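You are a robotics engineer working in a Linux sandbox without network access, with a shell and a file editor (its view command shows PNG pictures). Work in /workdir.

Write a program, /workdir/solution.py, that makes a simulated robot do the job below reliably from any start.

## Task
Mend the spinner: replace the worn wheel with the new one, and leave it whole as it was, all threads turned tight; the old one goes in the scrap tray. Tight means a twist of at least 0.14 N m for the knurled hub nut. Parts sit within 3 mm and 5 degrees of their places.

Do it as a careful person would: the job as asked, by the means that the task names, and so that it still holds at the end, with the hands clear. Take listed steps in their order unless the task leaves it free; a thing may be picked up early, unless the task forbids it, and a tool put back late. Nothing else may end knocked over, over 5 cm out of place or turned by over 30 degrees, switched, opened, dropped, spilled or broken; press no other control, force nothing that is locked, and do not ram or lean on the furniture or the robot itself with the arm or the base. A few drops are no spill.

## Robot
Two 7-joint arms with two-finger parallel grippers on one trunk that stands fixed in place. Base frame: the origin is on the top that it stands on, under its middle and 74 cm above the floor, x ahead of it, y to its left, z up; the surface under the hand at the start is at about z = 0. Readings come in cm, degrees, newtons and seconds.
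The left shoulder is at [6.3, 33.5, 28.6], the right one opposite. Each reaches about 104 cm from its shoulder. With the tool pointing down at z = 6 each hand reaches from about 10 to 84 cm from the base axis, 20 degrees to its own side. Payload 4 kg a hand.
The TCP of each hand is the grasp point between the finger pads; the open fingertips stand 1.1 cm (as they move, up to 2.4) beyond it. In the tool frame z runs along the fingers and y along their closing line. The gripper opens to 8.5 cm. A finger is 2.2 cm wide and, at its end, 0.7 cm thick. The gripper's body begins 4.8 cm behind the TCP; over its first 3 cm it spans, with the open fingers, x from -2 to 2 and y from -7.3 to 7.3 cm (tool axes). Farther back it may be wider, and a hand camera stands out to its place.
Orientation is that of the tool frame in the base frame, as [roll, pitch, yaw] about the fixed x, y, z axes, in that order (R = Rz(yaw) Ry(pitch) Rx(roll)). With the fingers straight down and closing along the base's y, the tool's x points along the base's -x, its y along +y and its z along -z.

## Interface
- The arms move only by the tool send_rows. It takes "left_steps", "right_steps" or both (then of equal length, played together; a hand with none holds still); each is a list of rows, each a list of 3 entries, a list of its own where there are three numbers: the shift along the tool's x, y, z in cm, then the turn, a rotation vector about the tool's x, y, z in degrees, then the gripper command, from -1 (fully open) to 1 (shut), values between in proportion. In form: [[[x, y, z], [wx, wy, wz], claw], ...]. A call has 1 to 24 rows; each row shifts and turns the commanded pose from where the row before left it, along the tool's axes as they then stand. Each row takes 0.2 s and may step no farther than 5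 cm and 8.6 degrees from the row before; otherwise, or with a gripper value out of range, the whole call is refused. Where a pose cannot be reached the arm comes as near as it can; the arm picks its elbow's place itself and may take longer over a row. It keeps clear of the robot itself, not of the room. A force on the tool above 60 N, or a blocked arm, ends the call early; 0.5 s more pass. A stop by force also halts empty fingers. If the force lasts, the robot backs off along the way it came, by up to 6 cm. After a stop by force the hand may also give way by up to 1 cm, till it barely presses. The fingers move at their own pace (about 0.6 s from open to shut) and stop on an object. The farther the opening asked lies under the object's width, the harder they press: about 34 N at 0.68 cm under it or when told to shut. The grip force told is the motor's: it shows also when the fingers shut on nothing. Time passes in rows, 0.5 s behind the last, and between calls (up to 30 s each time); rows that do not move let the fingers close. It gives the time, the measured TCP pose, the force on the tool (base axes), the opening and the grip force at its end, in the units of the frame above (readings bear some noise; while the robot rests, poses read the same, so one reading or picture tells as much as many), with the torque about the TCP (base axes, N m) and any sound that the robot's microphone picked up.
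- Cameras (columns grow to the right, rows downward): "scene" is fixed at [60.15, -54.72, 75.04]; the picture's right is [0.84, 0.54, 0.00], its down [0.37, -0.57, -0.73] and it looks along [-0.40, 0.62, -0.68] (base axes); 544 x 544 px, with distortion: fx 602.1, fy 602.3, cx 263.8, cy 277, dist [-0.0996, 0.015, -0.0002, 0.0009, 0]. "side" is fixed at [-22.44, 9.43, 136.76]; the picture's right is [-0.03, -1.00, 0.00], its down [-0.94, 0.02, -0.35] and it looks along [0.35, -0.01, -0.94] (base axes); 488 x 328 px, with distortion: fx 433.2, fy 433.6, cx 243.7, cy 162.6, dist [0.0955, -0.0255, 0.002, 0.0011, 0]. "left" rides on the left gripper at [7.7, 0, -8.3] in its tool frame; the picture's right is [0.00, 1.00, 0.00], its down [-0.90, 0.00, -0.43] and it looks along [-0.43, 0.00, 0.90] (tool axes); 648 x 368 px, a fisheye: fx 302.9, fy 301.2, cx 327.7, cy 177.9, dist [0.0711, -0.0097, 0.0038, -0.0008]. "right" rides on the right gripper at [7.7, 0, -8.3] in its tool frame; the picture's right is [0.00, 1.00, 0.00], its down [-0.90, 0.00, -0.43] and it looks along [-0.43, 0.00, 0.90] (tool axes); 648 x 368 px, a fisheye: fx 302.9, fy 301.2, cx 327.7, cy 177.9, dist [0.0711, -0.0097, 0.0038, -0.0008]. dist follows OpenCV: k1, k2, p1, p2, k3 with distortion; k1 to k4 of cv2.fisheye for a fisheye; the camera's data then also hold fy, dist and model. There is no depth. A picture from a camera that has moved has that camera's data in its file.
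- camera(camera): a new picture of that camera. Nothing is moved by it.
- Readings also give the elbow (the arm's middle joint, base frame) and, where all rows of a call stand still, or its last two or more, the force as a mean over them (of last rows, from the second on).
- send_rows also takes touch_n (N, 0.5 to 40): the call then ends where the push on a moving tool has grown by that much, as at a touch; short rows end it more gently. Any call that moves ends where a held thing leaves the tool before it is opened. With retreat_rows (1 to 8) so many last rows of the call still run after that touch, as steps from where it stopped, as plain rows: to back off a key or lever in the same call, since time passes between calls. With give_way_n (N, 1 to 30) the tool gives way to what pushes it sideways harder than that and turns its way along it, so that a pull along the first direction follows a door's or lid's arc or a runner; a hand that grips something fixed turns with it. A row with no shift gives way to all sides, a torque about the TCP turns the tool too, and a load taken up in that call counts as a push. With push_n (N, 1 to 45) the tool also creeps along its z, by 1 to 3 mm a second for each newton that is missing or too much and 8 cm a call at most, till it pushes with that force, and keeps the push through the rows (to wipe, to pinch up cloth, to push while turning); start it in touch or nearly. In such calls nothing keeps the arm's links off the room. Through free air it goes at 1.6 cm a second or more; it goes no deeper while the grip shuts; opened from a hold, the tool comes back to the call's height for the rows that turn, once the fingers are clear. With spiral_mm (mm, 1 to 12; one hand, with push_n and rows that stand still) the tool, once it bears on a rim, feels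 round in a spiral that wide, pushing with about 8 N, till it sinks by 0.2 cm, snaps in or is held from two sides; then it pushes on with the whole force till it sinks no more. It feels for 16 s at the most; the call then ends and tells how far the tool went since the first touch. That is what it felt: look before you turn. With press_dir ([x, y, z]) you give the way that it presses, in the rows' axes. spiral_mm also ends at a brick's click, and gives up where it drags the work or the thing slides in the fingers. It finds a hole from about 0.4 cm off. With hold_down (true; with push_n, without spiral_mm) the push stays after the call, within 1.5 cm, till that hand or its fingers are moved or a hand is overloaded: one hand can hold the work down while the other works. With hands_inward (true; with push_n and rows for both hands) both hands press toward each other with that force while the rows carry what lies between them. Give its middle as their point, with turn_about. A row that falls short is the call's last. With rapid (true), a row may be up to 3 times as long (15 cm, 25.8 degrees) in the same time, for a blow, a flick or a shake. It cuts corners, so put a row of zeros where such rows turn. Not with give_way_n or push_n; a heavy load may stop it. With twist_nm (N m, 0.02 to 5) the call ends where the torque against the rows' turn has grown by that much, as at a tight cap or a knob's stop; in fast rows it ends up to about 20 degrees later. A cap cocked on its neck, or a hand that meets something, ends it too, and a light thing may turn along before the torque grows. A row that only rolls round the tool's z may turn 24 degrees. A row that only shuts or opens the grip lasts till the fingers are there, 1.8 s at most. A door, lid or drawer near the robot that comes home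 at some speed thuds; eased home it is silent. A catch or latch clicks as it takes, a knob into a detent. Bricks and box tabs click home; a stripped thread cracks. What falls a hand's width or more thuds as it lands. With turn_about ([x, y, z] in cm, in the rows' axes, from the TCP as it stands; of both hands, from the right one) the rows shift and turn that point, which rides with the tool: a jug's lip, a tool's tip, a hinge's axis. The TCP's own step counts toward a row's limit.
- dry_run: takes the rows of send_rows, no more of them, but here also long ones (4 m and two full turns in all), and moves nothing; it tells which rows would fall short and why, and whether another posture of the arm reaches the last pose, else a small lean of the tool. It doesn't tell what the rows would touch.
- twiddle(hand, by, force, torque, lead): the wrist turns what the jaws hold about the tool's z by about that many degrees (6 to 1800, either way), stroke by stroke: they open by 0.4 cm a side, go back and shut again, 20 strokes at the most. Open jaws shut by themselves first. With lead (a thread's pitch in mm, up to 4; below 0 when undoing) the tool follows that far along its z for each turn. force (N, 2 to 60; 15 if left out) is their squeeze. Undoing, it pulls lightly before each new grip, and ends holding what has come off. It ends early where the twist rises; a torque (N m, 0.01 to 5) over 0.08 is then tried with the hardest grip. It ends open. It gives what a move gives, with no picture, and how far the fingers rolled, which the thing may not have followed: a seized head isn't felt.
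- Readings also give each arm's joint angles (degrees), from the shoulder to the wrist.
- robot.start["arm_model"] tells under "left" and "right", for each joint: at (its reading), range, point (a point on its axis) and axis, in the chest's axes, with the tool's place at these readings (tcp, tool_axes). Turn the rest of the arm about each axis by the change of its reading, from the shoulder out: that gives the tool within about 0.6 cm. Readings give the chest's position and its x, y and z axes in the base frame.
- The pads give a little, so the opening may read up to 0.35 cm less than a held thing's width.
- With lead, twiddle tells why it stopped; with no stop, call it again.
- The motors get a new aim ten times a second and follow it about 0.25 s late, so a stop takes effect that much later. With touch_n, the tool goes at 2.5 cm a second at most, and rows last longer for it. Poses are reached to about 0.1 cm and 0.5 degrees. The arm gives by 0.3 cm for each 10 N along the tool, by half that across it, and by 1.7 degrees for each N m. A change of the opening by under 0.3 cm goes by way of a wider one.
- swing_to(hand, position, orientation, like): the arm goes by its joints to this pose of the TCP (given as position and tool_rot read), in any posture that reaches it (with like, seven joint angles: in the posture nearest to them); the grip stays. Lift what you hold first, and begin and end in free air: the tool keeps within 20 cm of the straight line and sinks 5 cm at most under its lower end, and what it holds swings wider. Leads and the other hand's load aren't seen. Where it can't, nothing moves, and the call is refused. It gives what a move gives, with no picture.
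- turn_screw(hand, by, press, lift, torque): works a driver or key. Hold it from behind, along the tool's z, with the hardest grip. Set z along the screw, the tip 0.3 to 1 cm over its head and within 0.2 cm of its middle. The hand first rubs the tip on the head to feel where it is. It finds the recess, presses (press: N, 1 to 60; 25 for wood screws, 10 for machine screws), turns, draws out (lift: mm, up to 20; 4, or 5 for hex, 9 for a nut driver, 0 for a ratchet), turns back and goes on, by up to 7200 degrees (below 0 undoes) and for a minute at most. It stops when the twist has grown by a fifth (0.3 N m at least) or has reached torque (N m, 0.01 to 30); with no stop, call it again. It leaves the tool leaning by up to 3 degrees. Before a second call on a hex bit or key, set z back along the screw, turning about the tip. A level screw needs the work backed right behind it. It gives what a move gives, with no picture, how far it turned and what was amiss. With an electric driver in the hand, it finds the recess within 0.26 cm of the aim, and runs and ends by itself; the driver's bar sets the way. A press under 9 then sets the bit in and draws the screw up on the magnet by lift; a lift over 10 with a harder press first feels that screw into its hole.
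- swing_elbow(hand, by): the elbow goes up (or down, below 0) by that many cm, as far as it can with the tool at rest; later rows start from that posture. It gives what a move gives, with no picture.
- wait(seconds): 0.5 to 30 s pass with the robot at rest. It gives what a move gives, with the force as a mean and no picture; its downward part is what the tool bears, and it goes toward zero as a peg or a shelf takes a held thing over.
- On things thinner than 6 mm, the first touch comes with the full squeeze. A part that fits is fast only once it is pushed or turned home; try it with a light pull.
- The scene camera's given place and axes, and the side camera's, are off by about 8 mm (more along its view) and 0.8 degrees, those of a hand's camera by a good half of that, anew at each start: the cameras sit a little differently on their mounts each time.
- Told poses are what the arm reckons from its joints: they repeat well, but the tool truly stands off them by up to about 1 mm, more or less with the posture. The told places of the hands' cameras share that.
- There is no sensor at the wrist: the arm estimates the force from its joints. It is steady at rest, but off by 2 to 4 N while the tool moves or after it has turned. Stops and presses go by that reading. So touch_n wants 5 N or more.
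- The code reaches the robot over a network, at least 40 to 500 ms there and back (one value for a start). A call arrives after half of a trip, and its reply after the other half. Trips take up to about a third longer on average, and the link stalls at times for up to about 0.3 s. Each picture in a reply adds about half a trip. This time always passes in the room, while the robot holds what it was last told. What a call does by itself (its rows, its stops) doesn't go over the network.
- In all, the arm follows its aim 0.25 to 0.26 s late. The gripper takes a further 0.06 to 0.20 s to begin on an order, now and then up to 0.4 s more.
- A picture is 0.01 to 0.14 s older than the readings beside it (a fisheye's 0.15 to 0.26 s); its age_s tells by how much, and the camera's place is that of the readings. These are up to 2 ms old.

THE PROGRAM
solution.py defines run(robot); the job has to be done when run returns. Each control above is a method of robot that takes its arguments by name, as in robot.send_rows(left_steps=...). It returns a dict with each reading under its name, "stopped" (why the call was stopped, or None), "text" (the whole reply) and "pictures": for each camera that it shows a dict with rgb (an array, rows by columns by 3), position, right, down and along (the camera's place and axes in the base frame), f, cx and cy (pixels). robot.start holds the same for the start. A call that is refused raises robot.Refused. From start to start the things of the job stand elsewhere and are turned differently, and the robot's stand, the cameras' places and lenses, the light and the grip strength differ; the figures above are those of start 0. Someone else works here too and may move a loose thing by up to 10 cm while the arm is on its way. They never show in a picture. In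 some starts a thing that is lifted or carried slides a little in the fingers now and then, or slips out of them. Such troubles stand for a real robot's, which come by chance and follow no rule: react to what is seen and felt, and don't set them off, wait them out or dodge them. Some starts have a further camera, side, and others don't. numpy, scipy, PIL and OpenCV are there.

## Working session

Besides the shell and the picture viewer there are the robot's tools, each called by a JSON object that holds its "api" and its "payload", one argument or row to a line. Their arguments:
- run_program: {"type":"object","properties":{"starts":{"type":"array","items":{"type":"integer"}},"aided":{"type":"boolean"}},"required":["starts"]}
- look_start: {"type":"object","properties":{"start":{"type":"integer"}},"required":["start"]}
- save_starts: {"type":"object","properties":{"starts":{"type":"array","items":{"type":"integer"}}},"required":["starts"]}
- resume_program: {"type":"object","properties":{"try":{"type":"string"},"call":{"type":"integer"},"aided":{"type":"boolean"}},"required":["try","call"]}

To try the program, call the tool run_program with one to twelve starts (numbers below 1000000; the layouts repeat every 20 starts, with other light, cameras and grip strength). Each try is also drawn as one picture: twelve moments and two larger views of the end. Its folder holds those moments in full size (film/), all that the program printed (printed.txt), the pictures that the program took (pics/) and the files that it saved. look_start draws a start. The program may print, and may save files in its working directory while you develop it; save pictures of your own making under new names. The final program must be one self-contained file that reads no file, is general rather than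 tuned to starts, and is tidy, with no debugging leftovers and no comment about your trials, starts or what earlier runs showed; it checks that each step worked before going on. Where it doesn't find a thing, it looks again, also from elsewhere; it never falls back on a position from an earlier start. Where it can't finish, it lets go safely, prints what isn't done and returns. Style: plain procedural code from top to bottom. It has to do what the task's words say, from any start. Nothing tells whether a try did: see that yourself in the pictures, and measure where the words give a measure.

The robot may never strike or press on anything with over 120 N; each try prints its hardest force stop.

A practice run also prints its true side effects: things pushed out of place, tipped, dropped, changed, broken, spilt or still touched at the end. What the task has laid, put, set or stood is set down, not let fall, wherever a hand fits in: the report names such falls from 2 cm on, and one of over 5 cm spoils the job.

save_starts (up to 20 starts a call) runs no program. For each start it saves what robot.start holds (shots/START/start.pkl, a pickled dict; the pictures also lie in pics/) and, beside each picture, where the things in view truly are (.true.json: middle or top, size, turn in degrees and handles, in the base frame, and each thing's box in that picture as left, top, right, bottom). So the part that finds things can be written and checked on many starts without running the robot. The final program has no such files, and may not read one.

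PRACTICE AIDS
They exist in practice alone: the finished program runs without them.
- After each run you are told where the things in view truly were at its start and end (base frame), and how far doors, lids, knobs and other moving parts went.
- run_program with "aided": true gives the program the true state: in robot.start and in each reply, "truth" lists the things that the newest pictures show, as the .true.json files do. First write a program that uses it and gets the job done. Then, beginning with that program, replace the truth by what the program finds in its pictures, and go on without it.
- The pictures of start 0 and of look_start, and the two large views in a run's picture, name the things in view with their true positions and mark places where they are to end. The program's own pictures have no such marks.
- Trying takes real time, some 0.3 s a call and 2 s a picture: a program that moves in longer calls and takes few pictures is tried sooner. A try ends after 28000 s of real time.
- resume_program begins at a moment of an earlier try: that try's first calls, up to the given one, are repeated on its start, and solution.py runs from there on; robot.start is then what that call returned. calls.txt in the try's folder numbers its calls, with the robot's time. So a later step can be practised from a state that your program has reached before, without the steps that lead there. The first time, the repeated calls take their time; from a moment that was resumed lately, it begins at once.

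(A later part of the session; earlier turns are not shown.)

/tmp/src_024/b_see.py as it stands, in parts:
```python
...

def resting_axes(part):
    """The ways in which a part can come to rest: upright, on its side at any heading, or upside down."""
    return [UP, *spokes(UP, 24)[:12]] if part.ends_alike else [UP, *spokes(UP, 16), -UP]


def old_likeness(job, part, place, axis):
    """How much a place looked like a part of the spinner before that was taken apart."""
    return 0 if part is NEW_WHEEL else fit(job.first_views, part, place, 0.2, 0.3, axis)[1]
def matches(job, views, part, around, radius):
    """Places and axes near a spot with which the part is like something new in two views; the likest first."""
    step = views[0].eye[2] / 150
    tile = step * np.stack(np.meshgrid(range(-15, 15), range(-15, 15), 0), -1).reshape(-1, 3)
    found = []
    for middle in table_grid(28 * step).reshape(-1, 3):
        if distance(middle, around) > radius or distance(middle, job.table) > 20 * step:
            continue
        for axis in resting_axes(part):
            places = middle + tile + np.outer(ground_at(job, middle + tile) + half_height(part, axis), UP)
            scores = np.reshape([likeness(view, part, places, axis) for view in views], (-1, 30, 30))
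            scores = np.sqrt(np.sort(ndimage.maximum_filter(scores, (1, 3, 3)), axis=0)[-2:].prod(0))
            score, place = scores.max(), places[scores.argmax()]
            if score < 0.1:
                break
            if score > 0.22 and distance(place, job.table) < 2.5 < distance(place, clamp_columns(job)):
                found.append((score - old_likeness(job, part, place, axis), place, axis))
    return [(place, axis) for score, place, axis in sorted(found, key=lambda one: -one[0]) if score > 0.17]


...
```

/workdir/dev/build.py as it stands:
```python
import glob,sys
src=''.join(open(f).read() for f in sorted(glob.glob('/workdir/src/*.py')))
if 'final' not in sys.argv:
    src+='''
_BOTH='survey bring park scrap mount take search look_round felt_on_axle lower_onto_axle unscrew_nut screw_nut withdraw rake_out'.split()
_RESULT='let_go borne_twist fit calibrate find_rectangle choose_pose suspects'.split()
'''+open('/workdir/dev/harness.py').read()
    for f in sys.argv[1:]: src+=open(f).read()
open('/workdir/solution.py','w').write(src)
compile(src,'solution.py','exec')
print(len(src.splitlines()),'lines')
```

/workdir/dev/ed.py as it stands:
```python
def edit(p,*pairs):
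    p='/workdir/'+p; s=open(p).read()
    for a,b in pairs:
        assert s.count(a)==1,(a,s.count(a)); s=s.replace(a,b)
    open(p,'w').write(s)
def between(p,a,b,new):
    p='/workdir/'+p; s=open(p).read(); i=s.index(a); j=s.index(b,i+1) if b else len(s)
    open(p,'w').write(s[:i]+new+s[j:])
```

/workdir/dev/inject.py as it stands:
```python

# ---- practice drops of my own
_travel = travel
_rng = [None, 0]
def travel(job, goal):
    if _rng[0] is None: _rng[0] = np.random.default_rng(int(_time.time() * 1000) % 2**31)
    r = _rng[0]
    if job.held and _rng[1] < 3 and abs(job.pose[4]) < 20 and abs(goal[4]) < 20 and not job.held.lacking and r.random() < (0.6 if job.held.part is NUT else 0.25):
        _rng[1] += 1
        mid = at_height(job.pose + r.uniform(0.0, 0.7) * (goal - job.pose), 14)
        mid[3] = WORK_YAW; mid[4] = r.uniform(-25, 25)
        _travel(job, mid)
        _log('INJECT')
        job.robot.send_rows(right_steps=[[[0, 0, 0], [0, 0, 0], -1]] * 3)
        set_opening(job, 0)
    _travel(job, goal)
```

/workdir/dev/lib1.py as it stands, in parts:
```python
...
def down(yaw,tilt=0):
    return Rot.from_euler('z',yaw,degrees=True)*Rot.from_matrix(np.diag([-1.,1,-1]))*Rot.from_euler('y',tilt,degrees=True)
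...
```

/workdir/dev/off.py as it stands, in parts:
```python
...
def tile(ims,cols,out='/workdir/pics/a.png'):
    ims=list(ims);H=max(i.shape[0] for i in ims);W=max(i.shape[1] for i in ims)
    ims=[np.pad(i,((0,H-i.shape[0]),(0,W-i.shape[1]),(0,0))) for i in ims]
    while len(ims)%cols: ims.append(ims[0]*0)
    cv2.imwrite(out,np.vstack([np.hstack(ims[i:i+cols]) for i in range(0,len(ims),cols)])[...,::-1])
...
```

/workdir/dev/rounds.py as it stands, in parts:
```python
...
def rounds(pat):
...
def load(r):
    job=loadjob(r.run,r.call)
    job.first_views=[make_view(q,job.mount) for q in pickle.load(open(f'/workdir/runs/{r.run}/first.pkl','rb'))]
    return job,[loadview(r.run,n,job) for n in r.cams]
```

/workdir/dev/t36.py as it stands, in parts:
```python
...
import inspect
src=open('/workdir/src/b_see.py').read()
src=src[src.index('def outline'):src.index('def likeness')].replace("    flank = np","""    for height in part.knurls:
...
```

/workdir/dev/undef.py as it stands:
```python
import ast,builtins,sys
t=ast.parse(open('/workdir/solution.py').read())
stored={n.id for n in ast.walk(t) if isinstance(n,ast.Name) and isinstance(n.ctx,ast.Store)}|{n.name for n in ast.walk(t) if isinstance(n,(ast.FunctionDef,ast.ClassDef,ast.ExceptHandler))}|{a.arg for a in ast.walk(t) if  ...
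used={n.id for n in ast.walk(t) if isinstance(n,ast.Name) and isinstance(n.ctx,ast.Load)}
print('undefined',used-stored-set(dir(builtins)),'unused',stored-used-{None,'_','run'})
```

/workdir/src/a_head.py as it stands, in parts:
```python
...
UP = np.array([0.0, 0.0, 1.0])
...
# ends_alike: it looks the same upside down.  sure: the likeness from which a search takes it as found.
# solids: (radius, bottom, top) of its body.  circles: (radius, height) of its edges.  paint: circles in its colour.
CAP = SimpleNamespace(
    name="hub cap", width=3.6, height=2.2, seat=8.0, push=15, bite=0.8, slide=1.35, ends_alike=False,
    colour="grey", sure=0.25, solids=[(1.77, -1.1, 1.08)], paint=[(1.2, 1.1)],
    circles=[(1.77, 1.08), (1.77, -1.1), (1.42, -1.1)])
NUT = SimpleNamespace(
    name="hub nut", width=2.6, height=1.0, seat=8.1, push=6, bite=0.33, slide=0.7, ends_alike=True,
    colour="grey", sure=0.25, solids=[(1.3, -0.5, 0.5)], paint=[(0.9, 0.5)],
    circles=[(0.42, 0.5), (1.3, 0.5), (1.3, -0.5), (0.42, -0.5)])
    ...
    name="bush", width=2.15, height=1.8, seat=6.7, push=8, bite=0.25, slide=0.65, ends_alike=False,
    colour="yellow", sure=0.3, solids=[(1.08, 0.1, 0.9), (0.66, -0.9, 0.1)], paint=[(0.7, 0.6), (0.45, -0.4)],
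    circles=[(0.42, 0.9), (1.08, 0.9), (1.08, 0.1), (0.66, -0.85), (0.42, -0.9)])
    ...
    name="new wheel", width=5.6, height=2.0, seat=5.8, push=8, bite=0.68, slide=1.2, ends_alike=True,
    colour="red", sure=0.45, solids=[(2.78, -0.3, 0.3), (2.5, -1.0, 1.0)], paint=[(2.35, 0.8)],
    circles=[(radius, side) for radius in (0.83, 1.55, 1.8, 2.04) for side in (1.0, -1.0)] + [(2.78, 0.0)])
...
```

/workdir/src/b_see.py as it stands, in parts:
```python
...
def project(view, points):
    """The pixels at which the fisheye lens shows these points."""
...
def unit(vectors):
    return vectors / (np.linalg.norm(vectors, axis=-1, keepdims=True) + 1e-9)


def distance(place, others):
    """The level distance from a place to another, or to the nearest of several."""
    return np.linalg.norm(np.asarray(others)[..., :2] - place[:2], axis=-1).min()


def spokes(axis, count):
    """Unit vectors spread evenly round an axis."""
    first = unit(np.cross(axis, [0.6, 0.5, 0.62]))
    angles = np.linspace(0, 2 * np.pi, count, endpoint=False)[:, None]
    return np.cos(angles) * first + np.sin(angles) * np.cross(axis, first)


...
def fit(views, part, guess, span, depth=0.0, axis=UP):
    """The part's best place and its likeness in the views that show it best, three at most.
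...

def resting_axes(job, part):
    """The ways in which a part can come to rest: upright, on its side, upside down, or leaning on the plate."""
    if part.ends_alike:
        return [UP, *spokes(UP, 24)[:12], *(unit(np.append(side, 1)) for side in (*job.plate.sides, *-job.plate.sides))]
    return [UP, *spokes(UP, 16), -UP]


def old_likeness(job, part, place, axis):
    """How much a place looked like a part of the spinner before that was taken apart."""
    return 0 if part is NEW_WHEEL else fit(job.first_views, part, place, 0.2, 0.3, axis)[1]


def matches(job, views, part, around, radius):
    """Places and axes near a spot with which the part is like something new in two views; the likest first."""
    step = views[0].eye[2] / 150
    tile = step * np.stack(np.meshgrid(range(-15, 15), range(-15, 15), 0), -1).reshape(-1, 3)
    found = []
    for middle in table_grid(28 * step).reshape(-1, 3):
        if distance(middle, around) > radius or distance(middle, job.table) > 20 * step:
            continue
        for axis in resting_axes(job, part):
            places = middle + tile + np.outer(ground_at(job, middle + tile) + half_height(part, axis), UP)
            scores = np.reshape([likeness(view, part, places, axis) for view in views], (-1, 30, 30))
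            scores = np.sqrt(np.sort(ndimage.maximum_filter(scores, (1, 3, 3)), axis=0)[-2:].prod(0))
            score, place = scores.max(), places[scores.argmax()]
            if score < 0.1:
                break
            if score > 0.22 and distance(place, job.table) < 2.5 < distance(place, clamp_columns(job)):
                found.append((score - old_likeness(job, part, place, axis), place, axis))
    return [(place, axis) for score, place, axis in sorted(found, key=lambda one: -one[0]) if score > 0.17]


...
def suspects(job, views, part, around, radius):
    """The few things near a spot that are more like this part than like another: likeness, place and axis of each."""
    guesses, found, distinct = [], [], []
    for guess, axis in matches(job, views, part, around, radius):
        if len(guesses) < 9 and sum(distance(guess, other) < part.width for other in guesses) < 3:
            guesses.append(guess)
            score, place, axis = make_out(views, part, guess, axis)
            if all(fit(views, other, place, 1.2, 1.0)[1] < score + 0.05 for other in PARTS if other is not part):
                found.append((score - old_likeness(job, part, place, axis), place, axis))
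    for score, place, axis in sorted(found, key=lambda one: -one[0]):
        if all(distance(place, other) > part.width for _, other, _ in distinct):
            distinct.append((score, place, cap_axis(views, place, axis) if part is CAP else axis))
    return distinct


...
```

View /workdir/pics/a.png

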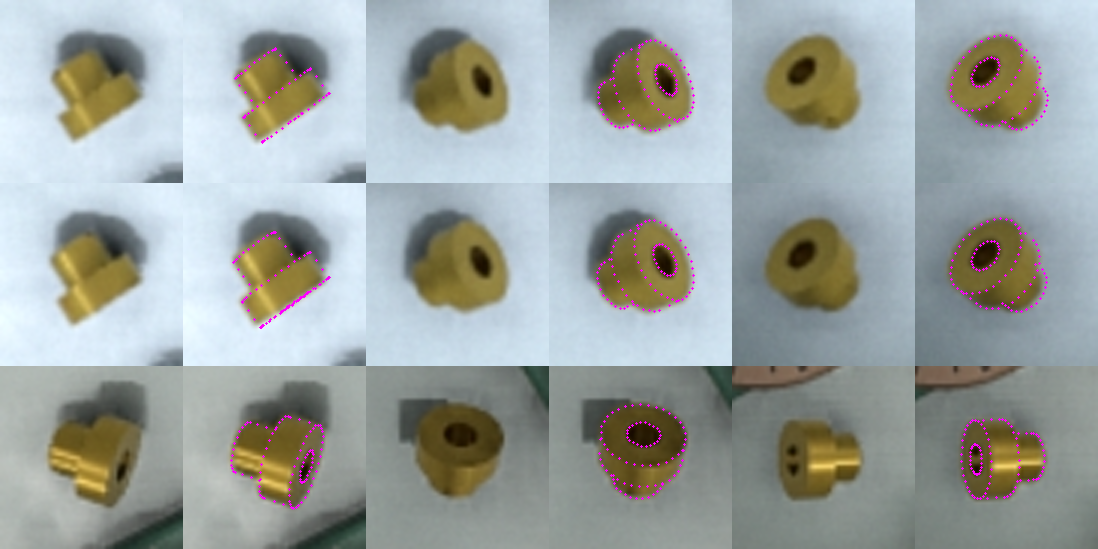

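```bash
cd /workdir && python - <<'E'
exec(open('/workdir/dev/ed.py').read())
between('src/b_see.py','def resting_axes','def old_likeness','''def resting_axes(part):
    """The ways in which a part can come to rest: upright, aslant, on its side or upside down."""
    aslant = unit(UP + np.tan(np.radians(part.slant)) * spokes(UP, 12)) if part.slant else []
    return [UP, *aslant, *spokes(UP, 24)[:12]] if part.ends_alike else [UP, *aslant, *spokes(UP, 16), -UP]


''')
edit('src/b_see.py',('in resting_axes(job, part)','in resting_axes(part)'),
('''        if len(guesses) < 9 and sum(distance(guess, other) < part.width for other in guesses) < 3:
            guesses.append(guess)
''','''        agreements = [axis @ other_axis for other, other_axis in guesses if distance(guess, other) < part.width]
        if len(guesses) < 9 and len(agreements) < 3 and max(agreements, default=0) < 0.99:
            guesses.append((guess, axis))
'''))
edit('src/a_head.py',
('''# solids: (radius''','''# slant: a steep tilt at which it can come to rest, by itself or against an edge.
# solids: (radius'''),
('colour="grey", sure=0.25, solids=[(1.77','slant=0, colour="grey", sure=0.25, solids=[(1.77'),
('colour="grey", sure=0.25, solids=[(1.3','slant=45, colour="grey", sure=0.25, solids=[(1.3'),
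('colour="yellow", sure=0.3,','slant=67, colour="yellow", sure=0.3,'),
('colour="red", sure=0.45,','slant=0, colour="red", sure=0.45,'))
E
awk 'length>120' src/*.py; time dev/b43 "r.part in (NUT,BUSH) and (r.radius==20 or r.call%2==0)"
```

```text
Still running in the background as job /tmp/bash_jobs.1000/e8b81d4f5c15 (pid 6973).
```

```bash
cd /workdir && sed -E 's/ \[[^]]*\]//g; s/hub //' /tmp/bash_jobs.1000/e8b81d4f5c15/stdout | awk '{ if ($0 ~ /T 0\.[4-9]/ && $0 !~ /f 0\.(2[2-9]|[3-9])/) {good++; match($0,/ t [0-9]+/); a=substr($0,RSTART+3,RLENGTH-3); match($0,/ t[0-9]+/); b=substr($0,RSTART+2,RLENGTH-2); d=a-b; if(d<0)d=-d; e=a+b-180; if(e<0)e=-e; if (d>10 && !($0~/nut/ && e<10)) print "TILT", $0} else if ($0 ~ /[Tf] 0/ || $0 ~ /r 20/) print} END {print good, "good"}'
```

```text
02110 1068 nut r 20 d23 seen 3 t 90 15s 
02110 197 nut r 20 d5 seen 3 t 90 33s T 0.33 t78 | f 0.19 d19 | f 0.19 d7
02110 220 nut r 4 d0 seen 3 t 90 7s T 0.30 t92
02110 285 nut r 20 d23 seen 3 t 90 20s f 0.20 d17 | f 0.19 d11
02110 300 nut r 20 d24 seen 3 t 90 19s f 0.26 d14
02110 417 nut r 20 d25 seen 3 t 90 4s 
02112 284 nut r 20 d15 seen 3 t 90 29s T 0.23 t93
02112 334 nut r 20 d20 seen 3 t 90 29s T 0.18 t82
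02112 366 nut r 4 d54 seen 1 t 90 4s f 0.19 d1
02112 376 nut r 4 d0 seen 3 t 90 6s T 0.35 t90
02123 132 bush r 20 d14 seen 3 t 67 9s T 0.33 t61
02125 110 nut r 4 d1 seen 3 t 90 8s T 0.32 t94
02125 270 nut r 20 d1 seen 3 t 90 36s T 0.27 t90 | f 0.19 d15 | f 0.17 d18
02125 87 nut r 20 d7 seen 3 t 90 28s T 0.37 t88
02220 326 nut r 20 d0 seen 3 t 90 33s T 0.37 t90 | f 0.18 d21
02220 349 nut r 20 d0 seen 3 t 90 24s T 0.32 t82
02224 119 nut r 20 d6 seen 3 t 180 38s T 0.58 t0 | f 0.25 d12
02224 304 nut r 20 d0 seen 3 t 90 38s T 0.38 t93
02227 109 nut r 20 d2 seen 3 t 90 36s T 0.35 t90 | f 0.23 d13 | f 0.20 d20
02227 131 nut r 20 d1 seen 3 t 90 37s T 0.32 t91 | f 0.22 d14
02227 153 nut r 20 d0 seen 3 t 0 37s T 0.63 t0 | f 0.23 d14 | f 0.18 d18
02228 209 nut r 20 d1 seen 3 t 0 36s T 0.62 t4 | f 0.23 d20
02228 287 nut r 20 d1 seen 3 t 90 23s T 0.35 t92
02229 120 nut r 20 d22 seen 2 t 180 28s 
02229 726 nut r 20 d9 seen 3 t 0 13s 
02229 87 nut r 20 d23 seen 2 t 180 26s 
02344 172 nut r 20 d8 seen 3 t 0 33s T 0.58 t0 | f 0.22 d19
02459 85 nut r 20 d120 seen 0 t None 27s 
02826 44 bush r 20 d120 seen 0 t None 12s f 0.71 d0
65 good
```

```bash
cd /workdir && cat > dev/t45.py <<'E'
exec(open('/workdir/dev/off.py').read());exec(open('/workdir/dev/rounds.py').read())
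ims=[]
for r in [r for r in rounds('022_start29') if r.call in (726,)]:
    job,views=load(r);c=np.array(r.true['centre']);print(c,job.axle,distance(c,job.table),fit(views,NUT,c,0.4,0.3),old_likeness(job,NUT,c,UP))
    for v in views+job.first_views[:1]:
        im=np.uint8(v.picture['rgb']).copy()
        for x,y in project(v,np.c_[job.table,0*job.table[:,0]]): cv2.circle(im,(int(x),int(y)),0,(255,0,255),-1)
        x,y=project(v,c);cv2.circle(im,(int(x),int(y)),25,(255,0,0),1)
        ims.append(im)
tile(ims,2)
E
python dev/t45.py
```

```text
[-3.5 -6.6  0.5] [16.96  6.93] 4.517742799230607 (array([-3.49, -6.73,  0.99]), np.float32(0.57739466)) 0.110675655
```

View /workdir/pics/a.png

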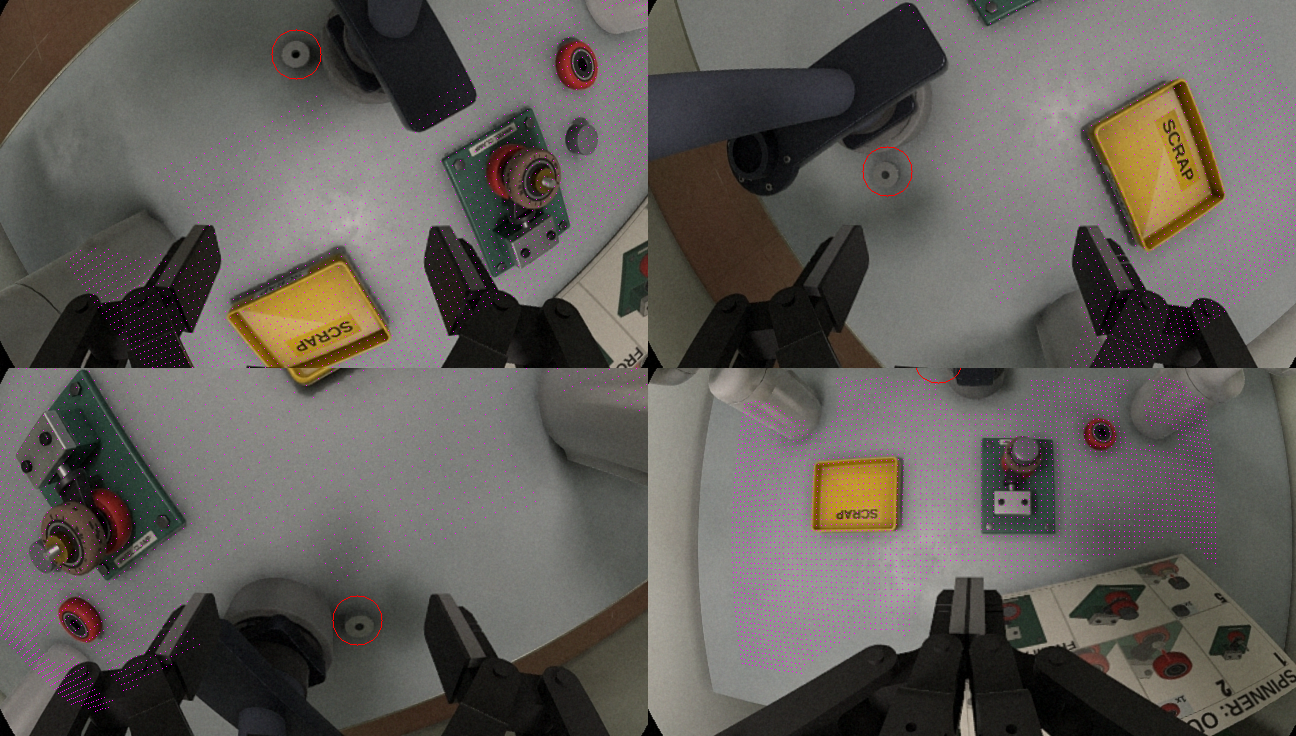

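```bash
cd /workdir && python dev/build.py && python dev/undef.py
```

```text
1170 lines
undefined set() unused {'_resume', '__getattr__', '__init__'}
```

{"api": "run_program", "payload": {
  "starts": [60,61,62,63,64,65,66,67,68,69,70,71],
  "aided": true
}}

```text
start 60: the program ran to its end; ended at 651 s after 266 calls; force stops 0; side effects: none; picture: runs/029_start60/film.png
truly, at the start (base frame, cm): new wheel middle [15.9, 26.0, 1.0], turned 94.0 degrees; hub cap middle [17.0, 7.0, 8.0], turned -90.0 degrees; worn wheel middle [17.0, 7.0, 5.8], turned -90.0 degrees; scrap tray top [22.0, -20.0, 0.4], turned -90.0 degrees; leaflet middle [51.2, -1.1, 13.3], turned -91.0 degrees; scrap tray middle [22.0, -20.0, 1.3], turned -90.0 degrees
truly, at the end (base frame, cm): new wheel middle [17.0, 7.0, 5.8], turned 79.0 degrees; hub cap middle [17.0, 7.0, 8.0], turned -90.0 degrees; worn wheel middle [22.1, -19.9, 1.4], turned -119.0 degrees; scrap tray top [22.0, -20.0, 0.4], turned -90.0 degrees; leaflet middle [51.2, -1.1, 13.3], turned -91.0 degrees; scrap tray middle [22.0, -20.0, 1.3], turned -90.0 degrees
The spinner is mended and the worn wheel lies in the scrap tray.
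sim 649.7 real 577 calls 266

start 61: the program ran to its end; ended at 554 s after 253 calls; force stops 0; side effects: none; picture: runs/029_start61/film.png
truly, at the start (base frame, cm): new wheel middle [10.3, 12.6, 1.0], turned 4.0 degrees; hub cap middle [22.0, -3.0, 8.0], turned -90.0 degrees; worn wheel middle [22.0, -3.0, 5.8], turned -90.0 degrees; scrap tray top [27.0, -30.0, 0.4], turned -90.0 degrees; leaflet middle [55.0, -2.7, 13.3], turned -86.0 degrees; scrap tray middle [27.0, -30.0, 1.3], turned -90.0 degrees
truly, at the end (base frame, cm): new wheel middle [22.0, -3.0, 5.8], turned 4.0 degrees; hub cap middle [22.0, -3.0, 8.0], turned -106.0 degrees; worn wheel middle [27.1, -29.9, 1.4], turned -120.0 degrees; scrap tray top [27.0, -30.0, 0.4], turned -90.0 degrees; leaflet middle [55.0, -2.7, 13.3], turned -86.0 degrees
The spinner is mended and the worn wheel lies in the scrap tray.
sim 553.4 real 508 calls 253

start 62: the program ran to its end; ended at 552 s after 244 calls; force stops 0; side effects: none; picture: runs/029_start62/film.png
truly, at the start (base frame, cm): new wheel middle [22.1, 25.8, 1.0], turned -63.0 degrees; hub cap middle [22.0, 12.0, 8.0], turned -90.0 degrees; worn wheel middle [22.0, 12.0, 5.8], turned -90.0 degrees; scrap tray top [27.0, -15.0, 0.4], turned -90.0 degrees; leaflet middle [55.4, 19.5, 13.3], turned -86.0 degrees; scrap tray middle [27.0, -15.0, 1.3], turned -90.0 degrees
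truly, at the end (base frame, cm): new wheel middle [22.0, 12.0, 5.8], turned -63.0 degrees; hub cap middle [22.0, 12.0, 8.0], turned -90.0 degrees; worn wheel middle [27.0, -15.0, 1.4], turned -119.0 degrees; scrap tray top [27.0, -15.0, 0.4], turned -90.0 degrees; scrap tray middle [27.0, -15.0, 1.3], turned -90.0 degrees; leaflet middle [55.4, 19.5, 13.3], turned -86.0 degrees
The spinner is mended and the worn wheel lies in the scrap tray.
sim 551.4 real 503 calls 244

start 63: the program ran to its end; ended at 533 s after 247 calls; force stops 0; side effects: none; picture: runs/029_start63/film.png
truly, at the start (base frame, cm): new wheel middle [28.5, 22.3, 1.0], turned -83.0 degrees; hub cap middle [22.0, 2.0, 8.0], turned -90.0 degrees; worn wheel middle [22.0, 2.0, 5.8], turned -90.0 degrees; scrap tray top [27.0, -25.0, 0.4], turned -90.0 degrees; leaflet middle [49.4, -3.2, 13.3], turned -105.0 degrees; scrap tray middle [27.0, -25.0, 1.3], turned -90.0 degrees
truly, at the end (base frame, cm): new wheel middle [22.0, 2.0, 5.8], turned -85.0 degrees; hub cap middle [22.0, 2.0, 8.0], turned -90.0 degrees; worn wheel middle [26.7, -24.7, 1.4], turned -180.0 degrees; scrap tray top [27.0, -25.0, 0.4], turned -90.0 degrees; leaflet middle [49.4, -3.2, 13.3], turned -105.0 degrees
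The spinner is mended and the worn wheel lies in the scrap tray.
sim 533.3 real 505 calls 247

start 64: the program ran to its end; ended at 645 s after 262 calls; force stops 0; side effects: none; picture: runs/029_start64/film.png
truly, at the start (base frame, cm): new wheel middle [29.6, 29.5, 1.0], turned -128.0 degrees; hub cap middle [27.0, 7.0, 8.0], turned -90.0 degrees; worn wheel middle [27.0, 7.0, 5.8], turned -90.0 degrees; scrap tray top [32.0, -20.0, 0.4], turned -90.0 degrees; leaflet middle [56.0, 18.5, 13.3], turned -84.0 degrees; scrap tray middle [32.0, -20.0, 1.3], turned -90.0 degrees
truly, at the end (base frame, cm): new wheel middle [27.0, 7.0, 5.8], turned -129.0 degrees; hub cap middle [27.0, 7.0, 8.0], turned -90.0 degrees; worn wheel middle [32.0, -20.1, 1.4], turned -120.0 degrees; scrap tray top [32.0, -20.0, 0.4], turned -90.0 degrees; leaflet middle [56.0, 18.5, 13.3], turned -84.0 degrees; scrap tray middle [32.0, -20.0, 1.3], turned -90.0 degrees
The spinner is mended and the worn wheel lies in the scrap tray.
sim 644.3 real 581 calls 262

start 65: the program ran to its end; ended at 531 s after 244 calls; force stops 0; side effects: none; picture: runs/029_start65/film.png
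truly, at the start (base frame, cm): new wheel middle [15.0, 12.4, 1.0], turned -134.0 degrees; hub cap middle [27.0, 12.0, 8.0], turned -90.0 degrees; worn wheel middle [27.0, 12.0, 5.8], turned -90.0 degrees; scrap tray top [32.0, -15.0, 0.4], turned -90.0 degrees; leaflet middle [54.2, 21.1, 13.3], turned -93.0 degrees; scrap tray middle [32.0, -15.0, 1.3], turned -90.0 degrees
truly, at the end (base frame, cm): new wheel middle [27.0, 12.0, 5.8], turned -131.0 degrees; hub cap middle [27.0, 12.0, 8.0], turned -93.0 degrees; worn wheel middle [32.1, -14.8, 1.4], turned -119.0 degrees; scrap tray top [32.0, -15.0, 0.4], turned -90.0 degrees; scrap tray middle [32.0, -15.0, 1.3], turned -90.0 degrees; leaflet middle [54.2, 21.1, 13.3], turned -93.0 degrees
The spinner is mended and the worn wheel lies in the scrap tray.
sim 530.8 real 490 calls 244

start 66: the program ran to its end; ended at 612 s after 286 calls; force stops 0; side effects: none; picture: runs/029_start66/film.png
truly, at the start (base frame, cm): new wheel middle [24.0, 22.1, 1.0], turned -63.0 degrees; hub cap middle [22.0, 2.0, 8.0], turned -90.0 degrees; worn wheel middle [22.0, 2.0, 5.8], turned -90.0 degrees; scrap tray top [27.0, -25.0, 0.4], turned -90.0 degrees; leaflet middle [55.6, -9.6, 13.3], turned -88.0 degrees; scrap tray middle [27.0, -25.0, 1.3], turned -90.0 degrees
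truly, at the end (base frame, cm): new wheel middle [22.0, 2.0, 5.8], turned -13.0 degrees; hub cap middle [22.0, 2.0, 8.0], turned -89.0 degrees; worn wheel middle [27.2, -24.8, 1.4], turned -120.0 degrees; scrap tray top [27.0, -25.0, 0.4], turned -90.0 degrees; leaflet middle [55.6, -9.6, 13.3], turned -88.0 degrees
The spinner is mended and the worn wheel lies in the scrap tray.
sim 611.9 real 584 calls 286

start 67: the program ran to its end; ended at 582 s after 245 calls; force stops 0; side effects: none; picture: runs/029_start67/film.png
truly, at the start (base frame, cm): new wheel middle [26.6, -0.6, 1.0], turned -144.0 degrees; hub cap middle [27.0, 12.0, 8.0], turned -90.0 degrees; worn wheel middle [27.0, 12.0, 5.8], turned -90.0 degrees; scrap tray top [32.0, -15.0, 0.4], turned -90.0 degrees; leaflet middle [53.9, 12.3, 13.3], turned -103.0 degrees; scrap tray middle [32.0, -15.0, 1.3], turned -90.0 degrees
truly, at the end (base frame, cm): new wheel middle [27.0, 12.0, 5.8], turned -144.0 degrees; hub cap middle [27.0, 12.0, 8.0], turned -90.0 degrees; worn wheel middle [32.0, -14.6, 1.4], turned -135.0 degrees; scrap tray top [32.0, -15.0, 0.4], turned -90.0 degrees; leaflet middle [53.9, 12.3, 13.3], turned -103.0 degrees; scrap tray middle [32.0, -15.0, 1.3], turned -90.0 degrees
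The spinner is mended and the worn wheel lies in the scrap tray.
sim 581.4 real 512 calls 245

start 68: the program ran to its end; ended at 621 s after 259 calls; force stops 0; side effects: none; picture: runs/029_start68/film.png
truly, at the start (base frame, cm): new wheel middle [16.8, -14.9, 1.0], turned 62.0 degrees; hub cap middle [17.0, -3.0, 8.0], turned -90.0 degrees; worn wheel middle [17.0, -3.0, 5.8], turned -90.0 degrees; scrap tray top [22.0, -30.0, 0.4], turned -90.0 degrees; leaflet middle [46.0, 4.0, 13.3], turned -96.0 degrees; scrap tray middle [22.0, -30.0, 1.3], turned -90.0 degrees
truly, at the end (base frame, cm): new wheel middle [17.0, -3.0, 5.8], turned 63.0 degrees; hub cap middle [17.0, -3.0, 8.0], turned -90.0 degrees; worn wheel middle [21.9, -29.7, 1.4], turned -134.0 degrees; scrap tray top [22.0, -30.0, 0.4], turned -90.0 degrees; leaflet middle [46.0, 4.0, 13.3], turned -96.0 degrees
The spinner is mended and the worn wheel lies in the scrap tray.
sim 620.0 real 544 calls 259

start 69: the program ran to its end; ended at 565 s after 261 calls; force stops 0; side effects: none; picture: runs/029_start69/film.png
truly, at the start (base frame, cm): new wheel middle [11.1, 21.4, 1.0], turned 59.0 degrees; hub cap middle [17.0, 7.0, 8.0], turned -90.0 degrees; worn wheel middle [17.0, 7.0, 5.8], turned -90.0 degrees; scrap tray top [22.0, -20.0, 0.4], turned -90.0 degrees; leaflet middle [45.3, 18.9, 13.3], turned -79.0 degrees; scrap tray middle [22.0, -20.0, 1.3], turned -90.0 degrees
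truly, at the end (base frame, cm): new wheel middle [17.0, 7.0, 5.8], turned 15.0 degrees; hub cap middle [17.0, 7.0, 8.0], turned -105.0 degrees; worn wheel middle [22.1, -19.8, 1.4], turned -119.0 degrees; scrap tray top [22.0, -20.0, 0.4], turned -90.0 degrees; leaflet middle [45.3, 18.9, 13.3], turned -79.0 degrees; scrap tray middle [22.0, -20.0, 1.3], turned -90.0 degrees
The spinner is mended and the worn wheel lies in the scrap tray.
sim 564.4 real 538 calls 261

start 70: the program ran to its end; ended at 828 s after 356 calls; force stops 0; side effects: none; picture: runs/029_start70/film.png
truly, at the start (base frame, cm): new wheel middle [31.4, 28.3, 1.0], turned -15.0 degrees; hub cap middle [27.0, 7.0, 8.0], turned -90.0 degrees; worn wheel middle [27.0, 7.0, 5.8], turned -90.0 degrees; scrap tray top [32.0, -20.0, 0.4], turned -90.0 degrees; leaflet middle [54.3, 14.0, 13.3], turned -87.0 degrees; scrap tray middle [32.0, -20.0, 1.3], turned -90.0 degrees
truly, at the end (base frame, cm): new wheel middle [27.0, 7.0, 5.8], turned -16.0 degrees; hub cap middle [27.0, 7.0, 8.0], turned -91.0 degrees; worn wheel middle [32.2, -19.7, 1.4], turned -120.0 degrees; scrap tray top [32.0, -20.0, 0.4], turned -90.0 degrees; leaflet middle [54.3, 14.0, 13.3], turned -87.0 degrees; scrap tray middle [32.0, -20.0, 1.3], turned -90.0 degrees
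The spinner is mended and the worn wheel lies in the scrap tray.
sim 827.7 real 782 calls 356

start 71: the program ran to its end; ended at 521 s after 245 calls; force stops 0; side effects: none; picture: runs/029_start71/film.png
truly, at the start (base frame, cm): new wheel middle [15.7, 16.6, 1.0], turned -105.0 degrees; hub cap middle [17.0, 2.0, 8.0], turned -90.0 degrees; worn wheel middle [17.0, 2.0, 5.8], turned -90.0 degrees; scrap tray top [22.0, -25.0, 0.4], turned -90.0 degrees; leaflet middle [41.7, 4.3, 13.3], turned -89.0 degrees; scrap tray middle [22.0, -25.0, 1.3], turned -90.0 degrees
truly, at the end (base frame, cm): new wheel middle [17.0, 2.0, 5.8], turned -106.0 degrees; hub cap middle [17.0, 2.0, 8.0], turned -90.0 degrees; worn wheel middle [22.2, -24.8, 1.4], turned -119.0 degrees; scrap tray top [22.0, -25.0, 0.4], turned -90.0 degrees; leaflet middle [41.7, 4.3, 13.3], turned -89.0 degrees
The spinner is mended and the worn wheel lies in the scrap tray.
sim 520.8 real 478 calls 245
```

```bash
cd /workdir && dev/e 029; dev/drops 029; grep -h "heard" runs/029*/log.txt | sed -E "s/.*'heard': //" | sort | uniq -c
```

```text
== 029_start60 
   [new wheel mount] park@129 take@137  tw0.48
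== 029_start61  tw0.42
== 029_start62  tw0.39
== 029_start63  tw0.49
== 029_start64 
   [new wheel mount] park@125 take@133 sp  tw0.41
== 029_start65  tw0.35
== 029_start66 
   [new wheel mount] sear@123 (1.014 [29.4 29.3 1.0] [0.0 0.0 1. ]) (1.028 [29.4 29.3 1.1] [0. 0. 1.]) take@141 park@147 take@157  tw0.46
== 029_start67 
   [hub nut park] let[-0.0,-0.0,0.4]t0@85  tw0.41
== 029_start68 
   [new wheel mount] park@124 take@133  tw0.41
== 029_start69 
   [new wheel mount] park@124 take@133  tw0.44
== 029_start70 
   [new wheel mount] park@128 take@136 
   [bush mount] DROP@159 sear@161 (0.696 [26.9 -6.9 1.0] [-0. -0. -1.]) take@170 park@177 let[-0.0,-0.0,0.3]t88@182 sear@184 (0.540 [24.2 -4.4 1.2] [ 0.6 -0.7 0.0]) take@193 park@199 sear@207 (0.859 [31.2 17.9 1.0] [-0.0 0.0 1. ]) take@216 sp 
   [hub nut mount] DROP@242 sear@244 (0.576 [26.6 17.0 0.6] [0. 0. 1.]) take@255 sp tw0.44 
   [hub cap mount] low[-0.1,0.0,-0.3]t0@342 let[-0.0,0.0,-0.3]t0@345
== 029_start71  tw0.41
029_start70 OK  bush/mount [-3, -11, 13]->(-0.1,-14.0,0.9) t180 ; nut/mount [-2, 9, 14]->(-0.4,10.1,0.5) t0
     12 'pop'}
     12 'snap'}
```

View /workdir/runs/029_start70/film.png

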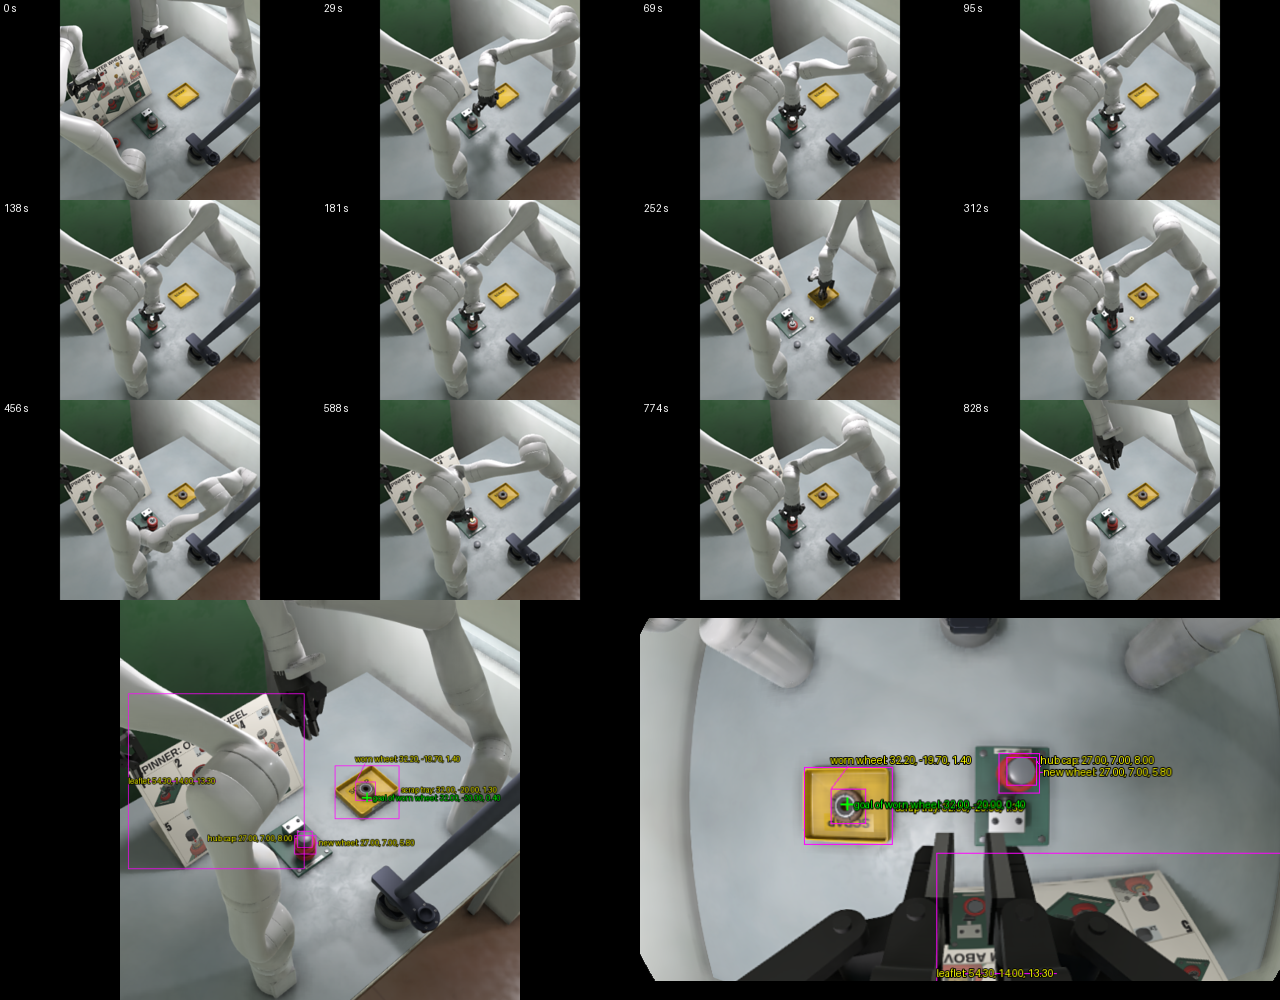

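```bash
cd /workdir && cp -r src /tmp/src_029 && python dev/build.py dev/inject.py
```

```text
1186 lines
```

{"api": "run_program", "payload": {
  "starts": [72,73,74,75,76,77,78,79],
  "aided": true
}}

```text
start 72: the program ran to its end; ended at 877 s after 351 calls; force stops 0; side effects: none; picture: runs/030_start72/film.png
truly, at the start (base frame, cm): new wheel middle [24.7, 22.8, 1.0], turned -77.0 degrees; hub cap middle [22.0, 2.0, 8.0], turned -90.0 degrees; worn wheel middle [22.0, 2.0, 5.8], turned -90.0 degrees; scrap tray top [27.0, -25.0, 0.4], turned -90.0 degrees; leaflet middle [49.0, -10.7, 13.3], turned -93.0 degrees; scrap tray middle [27.0, -25.0, 1.3], turned -90.0 degrees
truly, at the end (base frame, cm): new wheel middle [22.0, 2.0, 5.8], turned -77.0 degrees; hub cap middle [22.0, 2.0, 8.0], turned -90.0 degrees; worn wheel middle [27.2, -24.5, 1.4], turned -102.0 degrees; scrap tray top [27.0, -25.0, 0.4], turned -90.0 degrees; leaflet middle [49.0, -10.7, 13.3], turned -93.0 degrees
The spinner is mended and the worn wheel lies in the scrap tray.
sim 876.4 real 1046 calls 351

start 73: the program ran to its end; ended at 663 s after 236 calls; force stops 0; side effects: wr nut on the floor; picture: runs/030_start73/film.png
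truly, at the start (base frame, cm): new wheel middle [20.2, 19.1, 1.0], turned -129.0 degrees; hub cap middle [27.0, 7.0, 8.0], turned -90.0 degrees; worn wheel middle [27.0, 7.0, 5.8], turned -90.0 degrees; scrap tray top [32.0, -20.0, 0.4], turned -90.0 degrees; leaflet middle [51.8, 8.8, 13.3], turned -86.0 degrees; scrap tray middle [32.0, -20.0, 1.3], turned -90.0 degrees
truly, at the end (base frame, cm): new wheel middle [20.2, 19.1, 1.0], turned -129.0 degrees; brass axle bush middle [27.0, 7.0, 6.7], turned -90.0 degrees; hub cap middle [22.7, -3.8, 1.1], turned -97.0 degrees; worn wheel middle [27.0, 7.0, 5.8], turned -90.0 degrees; scrap tray top [32.0, -20.0, 0.4], turned -90.0 degrees; leaflet middle [51.8, 8.8, 13.3], turned -86.0 degrees; scrap tray middle [32.0, -20.0, 1.3], turned -90.0 degrees
Stopped: the hub nut cannot be found.
Not done: take off the hub nut, take off the bush, scrap the worn wheel, fit the new wheel, fit the bush, screw on the hub nut, fit the hub cap.
sim 663.0 real 875 calls 236

start 74: the program ran to its end; ended at 524 s after 182 calls; force stops 0; side effects: wr nut on the floor; picture: runs/030_start74/film.png
truly, at the start (base frame, cm): new wheel middle [13.3, 23.9, 1.0], turned 47.0 degrees; hub cap middle [22.0, 2.0, 8.0], turned -90.0 degrees; worn wheel middle [22.0, 2.0, 5.8], turned -90.0 degrees; scrap tray top [27.0, -25.0, 0.4], turned -90.0 degrees; leaflet middle [48.5, 7.6, 13.3], turned -98.0 degrees; scrap tray middle [27.0, -25.0, 1.3], turned -90.0 degrees
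truly, at the end (base frame, cm): new wheel middle [13.3, 23.9, 1.0], turned 47.0 degrees; brass axle bush middle [22.0, 2.0, 6.7], turned -91.0 degrees; hub cap middle [19.0, -9.0, 1.1], turned -90.0 degrees; worn wheel middle [22.0, 2.0, 5.8], turned -90.0 degrees; scrap tray top [27.0, -25.0, 0.4], turned -90.0 degrees; scrap tray middle [27.0, -25.0, 1.3], turned -90.0 degrees; leaflet middle [48.5, 7.6, 13.3], turned -98.0 degrees
Stopped: the hub nut cannot be found.
Not done: take off the hub nut, take off the bush, scrap the worn wheel, fit the new wheel, fit the bush, screw on the hub nut, fit the hub cap.
sim 523.5 real 673 calls 182

start 75: the program ran to its end; ended at 878 s after 346 calls; force stops 0; side effects: none; picture: runs/030_start75/film.png
truly, at the start (base frame, cm): new wheel middle [18.4, 16.8, 1.0], turned 38.0 degrees; hub cap middle [27.0, 7.0, 8.0], turned -90.0 degrees; worn wheel middle [27.0, 7.0, 5.8], turned -90.0 degrees; scrap tray top [32.0, -20.0, 0.4], turned -90.0 degrees; leaflet middle [57.9, 3.7, 13.3], turned -90.0 degrees; scrap tray middle [32.0, -20.0, 1.3], turned -90.0 degrees
truly, at the end (base frame, cm): new wheel middle [27.0, 7.0, 5.8], turned 29.0 degrees; hub cap middle [27.0, 7.0, 8.0], turned -90.0 degrees; worn wheel middle [31.9, -19.9, 1.4], turned -119.0 degrees; scrap tray top [32.0, -20.0, 0.4], turned -90.0 degrees; leaflet middle [57.9, 3.7, 13.3], turned -90.0 degrees; scrap tray middle [32.0, -20.0, 1.3], turned -90.0 degrees
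The spinner is mended and the worn wheel lies in the scrap tray.
sim 877.0 real 968 calls 346

start 76: the program ran to its end; ended at 478 s after 191 calls; force stops 0; side effects: none; picture: runs/030_start76/film.png
truly, at the start (base frame, cm): new wheel middle [3.4, 12.9, 1.0], turned -20.0 degrees; hub cap middle [27.0, 7.0, 8.0], turned -90.0 degrees; worn wheel middle [27.0, 7.0, 5.8], turned -90.0 degrees; scrap tray top [32.0, -20.0, 0.4], turned -90.0 degrees; leaflet middle [57.0, -4.2, 13.3], turned -86.0 degrees; scrap tray middle [32.0, -20.0, 1.3], turned -90.0 degrees
truly, at the end (base frame, cm): new wheel middle [3.4, 12.9, 1.0], turned -20.0 degrees; brass axle bush middle [27.0, 7.0, 6.7], turned -90.0 degrees; knurled hub nut middle [-5.0, -9.3, 1.3], turned -169.0 degrees; hub cap middle [17.0, 11.9, 1.1], turned -120.0 degrees; worn wheel middle [27.0, 7.0, 5.8], turned -90.0 degrees; scrap tray top [32.0, -20.0, 0.4], turned -90.0 degrees; scrap tray middle [32.0, -20.0, 1.3], turned -90.0 degrees; leaflet middle [57.0, -4.2, 13.3], turned -86.0 degrees
Stopped: the hub nut cannot be found.
Not done: take off the hub nut, take off the bush, scrap the worn wheel, fit the new wheel, fit the bush, screw on the hub nut, fit the hub cap.
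sim 477.4 real 611 calls 191

start 77: the program ran to its end; ended at 949 s after 374 calls; force stops 0; side effects: none; picture: runs/030_start77/film.png
truly, at the start (base frame, cm): new wheel middle [26.0, 14.7, 1.0], turned -32.0 degrees; hub cap middle [27.0, 2.0, 8.0], turned -90.0 degrees; worn wheel middle [27.0, 2.0, 5.8], turned -90.0 degrees; scrap tray top [32.0, -25.0, 0.4], turned -90.0 degrees; leaflet middle [57.3, 14.4, 13.3], turned -80.0 degrees; scrap tray middle [32.0, -25.0, 1.3], turned -90.0 degrees
truly, at the end (base frame, cm): new wheel middle [27.0, 2.0, 5.8], turned -76.0 degrees; brass axle bush middle [27.0, 2.0, 6.7], turned -105.0 degrees; knurled hub nut middle [26.7, 15.0, 0.5], turned 103.0 degrees; hub cap middle [17.1, 11.1, 1.1], turned -105.0 degrees; worn wheel middle [32.1, -24.7, 1.4], turned -150.0 degrees; scrap tray top [32.0, -25.0, 0.4], turned -90.0 degrees; scrap tray middle [32.0, -25.0, 1.3], turned -90.0 degrees
Stopped: the hub nut cannot be found.
Not done: screw on the hub nut, fit the hub cap.
sim 949.0 real 1248 calls 374

start 78: the program ran to its end; ended at 1265 s after 490 calls; force stops 0; side effects: none; picture: runs/030_start78/film.png
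truly, at the start (base frame, cm): new wheel middle [20.6, 32.2, 1.0], turned -35.0 degrees; hub cap middle [27.0, 17.0, 8.0], turned -90.0 degrees; worn wheel middle [27.0, 17.0, 5.8], turned -90.0 degrees; scrap tray top [32.0, -10.0, 0.4], turned -90.0 degrees; scrap tray middle [32.0, -10.0, 1.3], turned -90.0 degrees; leaflet middle [58.3, 24.8, 13.3], turned -91.0 degrees
truly, at the end (base frame, cm): new wheel middle [27.0, 17.0, 5.8], turned -94.0 degrees; hub cap middle [27.0, 17.0, 8.0], turned -90.0 degrees; worn wheel middle [32.2, -10.1, 1.4], turned -150.0 degrees; scrap tray top [32.1, -10.6, 0.4], turned -90.0 degrees; scrap tray middle [32.1, -10.6, 1.3], turned -90.0 degrees
The spinner is mended and the worn wheel lies in the scrap tray.
sim 1264.3 real 1399 calls 490

start 79: the program ran to its end; ended at 592 s after 260 calls; force stops 0; side effects: none; picture: runs/030_start79/film.png
truly, at the start (base frame, cm): new wheel middle [32.2, 23.3, 1.0], turned 136.0 degrees; hub cap middle [22.0, 2.0, 8.0], turned -90.0 degrees; worn wheel middle [22.0, 2.0, 5.8], turned -90.0 degrees; scrap tray top [27.0, -25.0, 0.4], turned -90.0 degrees; leaflet middle [49.9, 7.8, 13.3], turned -89.0 degrees; scrap tray middle [27.0, -25.0, 1.3], turned -90.0 degrees
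truly, at the end (base frame, cm): new wheel middle [22.0, 2.0, 5.8], turned 135.0 degrees; hub cap middle [22.0, 2.0, 8.0], turned -90.0 degrees; worn wheel middle [27.3, -24.7, 1.4], turned -119.0 degrees; scrap tray top [27.0, -25.0, 0.4], turned -90.0 degrees; leaflet middle [49.9, 7.8, 13.3], turned -89.0 degrees
The spinner is mended and the worn wheel lies in the scrap tray.
sim 592.1 real 638 calls 260
```

```bash
cd /workdir && dev/drops 030
```

```text
030_start72 OK  INJ nut/park [0, 6, 14]->(4.1,13.9,0.5) t0 ; INJ nut/mount [0, 12, 14]->(0.1,11.7,0.5) t0 ; INJ nut/mount [0, 9, 14]->(0.2,8.6,0.5) t0
030_start73 BAD INJ cap/park [-1, -4, 14]->(4.7,-15.5,1.1) t180 ; INJ nut/park [-1, 0, 14]->?
030_start74 BAD nut/park [0, 3, 14]->(-170.6,-29.0,-72.7) t90
030_start75 OK  bush/park [0, 0, 12]->(-9.9,1.9,0.9) t0 ; INJ new/mount [-4, 5, 14]->(-10.6,14.1,1.0) t0 ; INJ nut/mount [-2, -6, 14]->(-2.6,-7.7,0.5) t0
030_start76 BAD INJ nut/park [-1, -3, 14]->(-32.0,-16.3,1.3) t90
030_start77 BAD INJ nut/park [4, 8, 14]->(4.0,8.0,0.5) t0 ; INJ new/mount [-1, 9, 14]->(-1.9,9.6,1.0) t0 ; INJ nut/mount [3, 5, 14]->(2.9,18.3,0.5) t180
030_start78 OK  INJ nut/park [-2, -5, 14]->(-4.1,-17.5,0.5) t180 ; INJ nut/park [-4, -16, 14]->(-5.4,-17.3,0.5) t180 ; nut/park [-5, -16, 13]->(-6.2,-15.2,0.5) t180 ; bush/mount [-5, -13, 14]->(0.0,0.0,6.7) t0 ; nut/mount [-4, -11, 14]->(-4.6,-10.4,0.5) t0
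```

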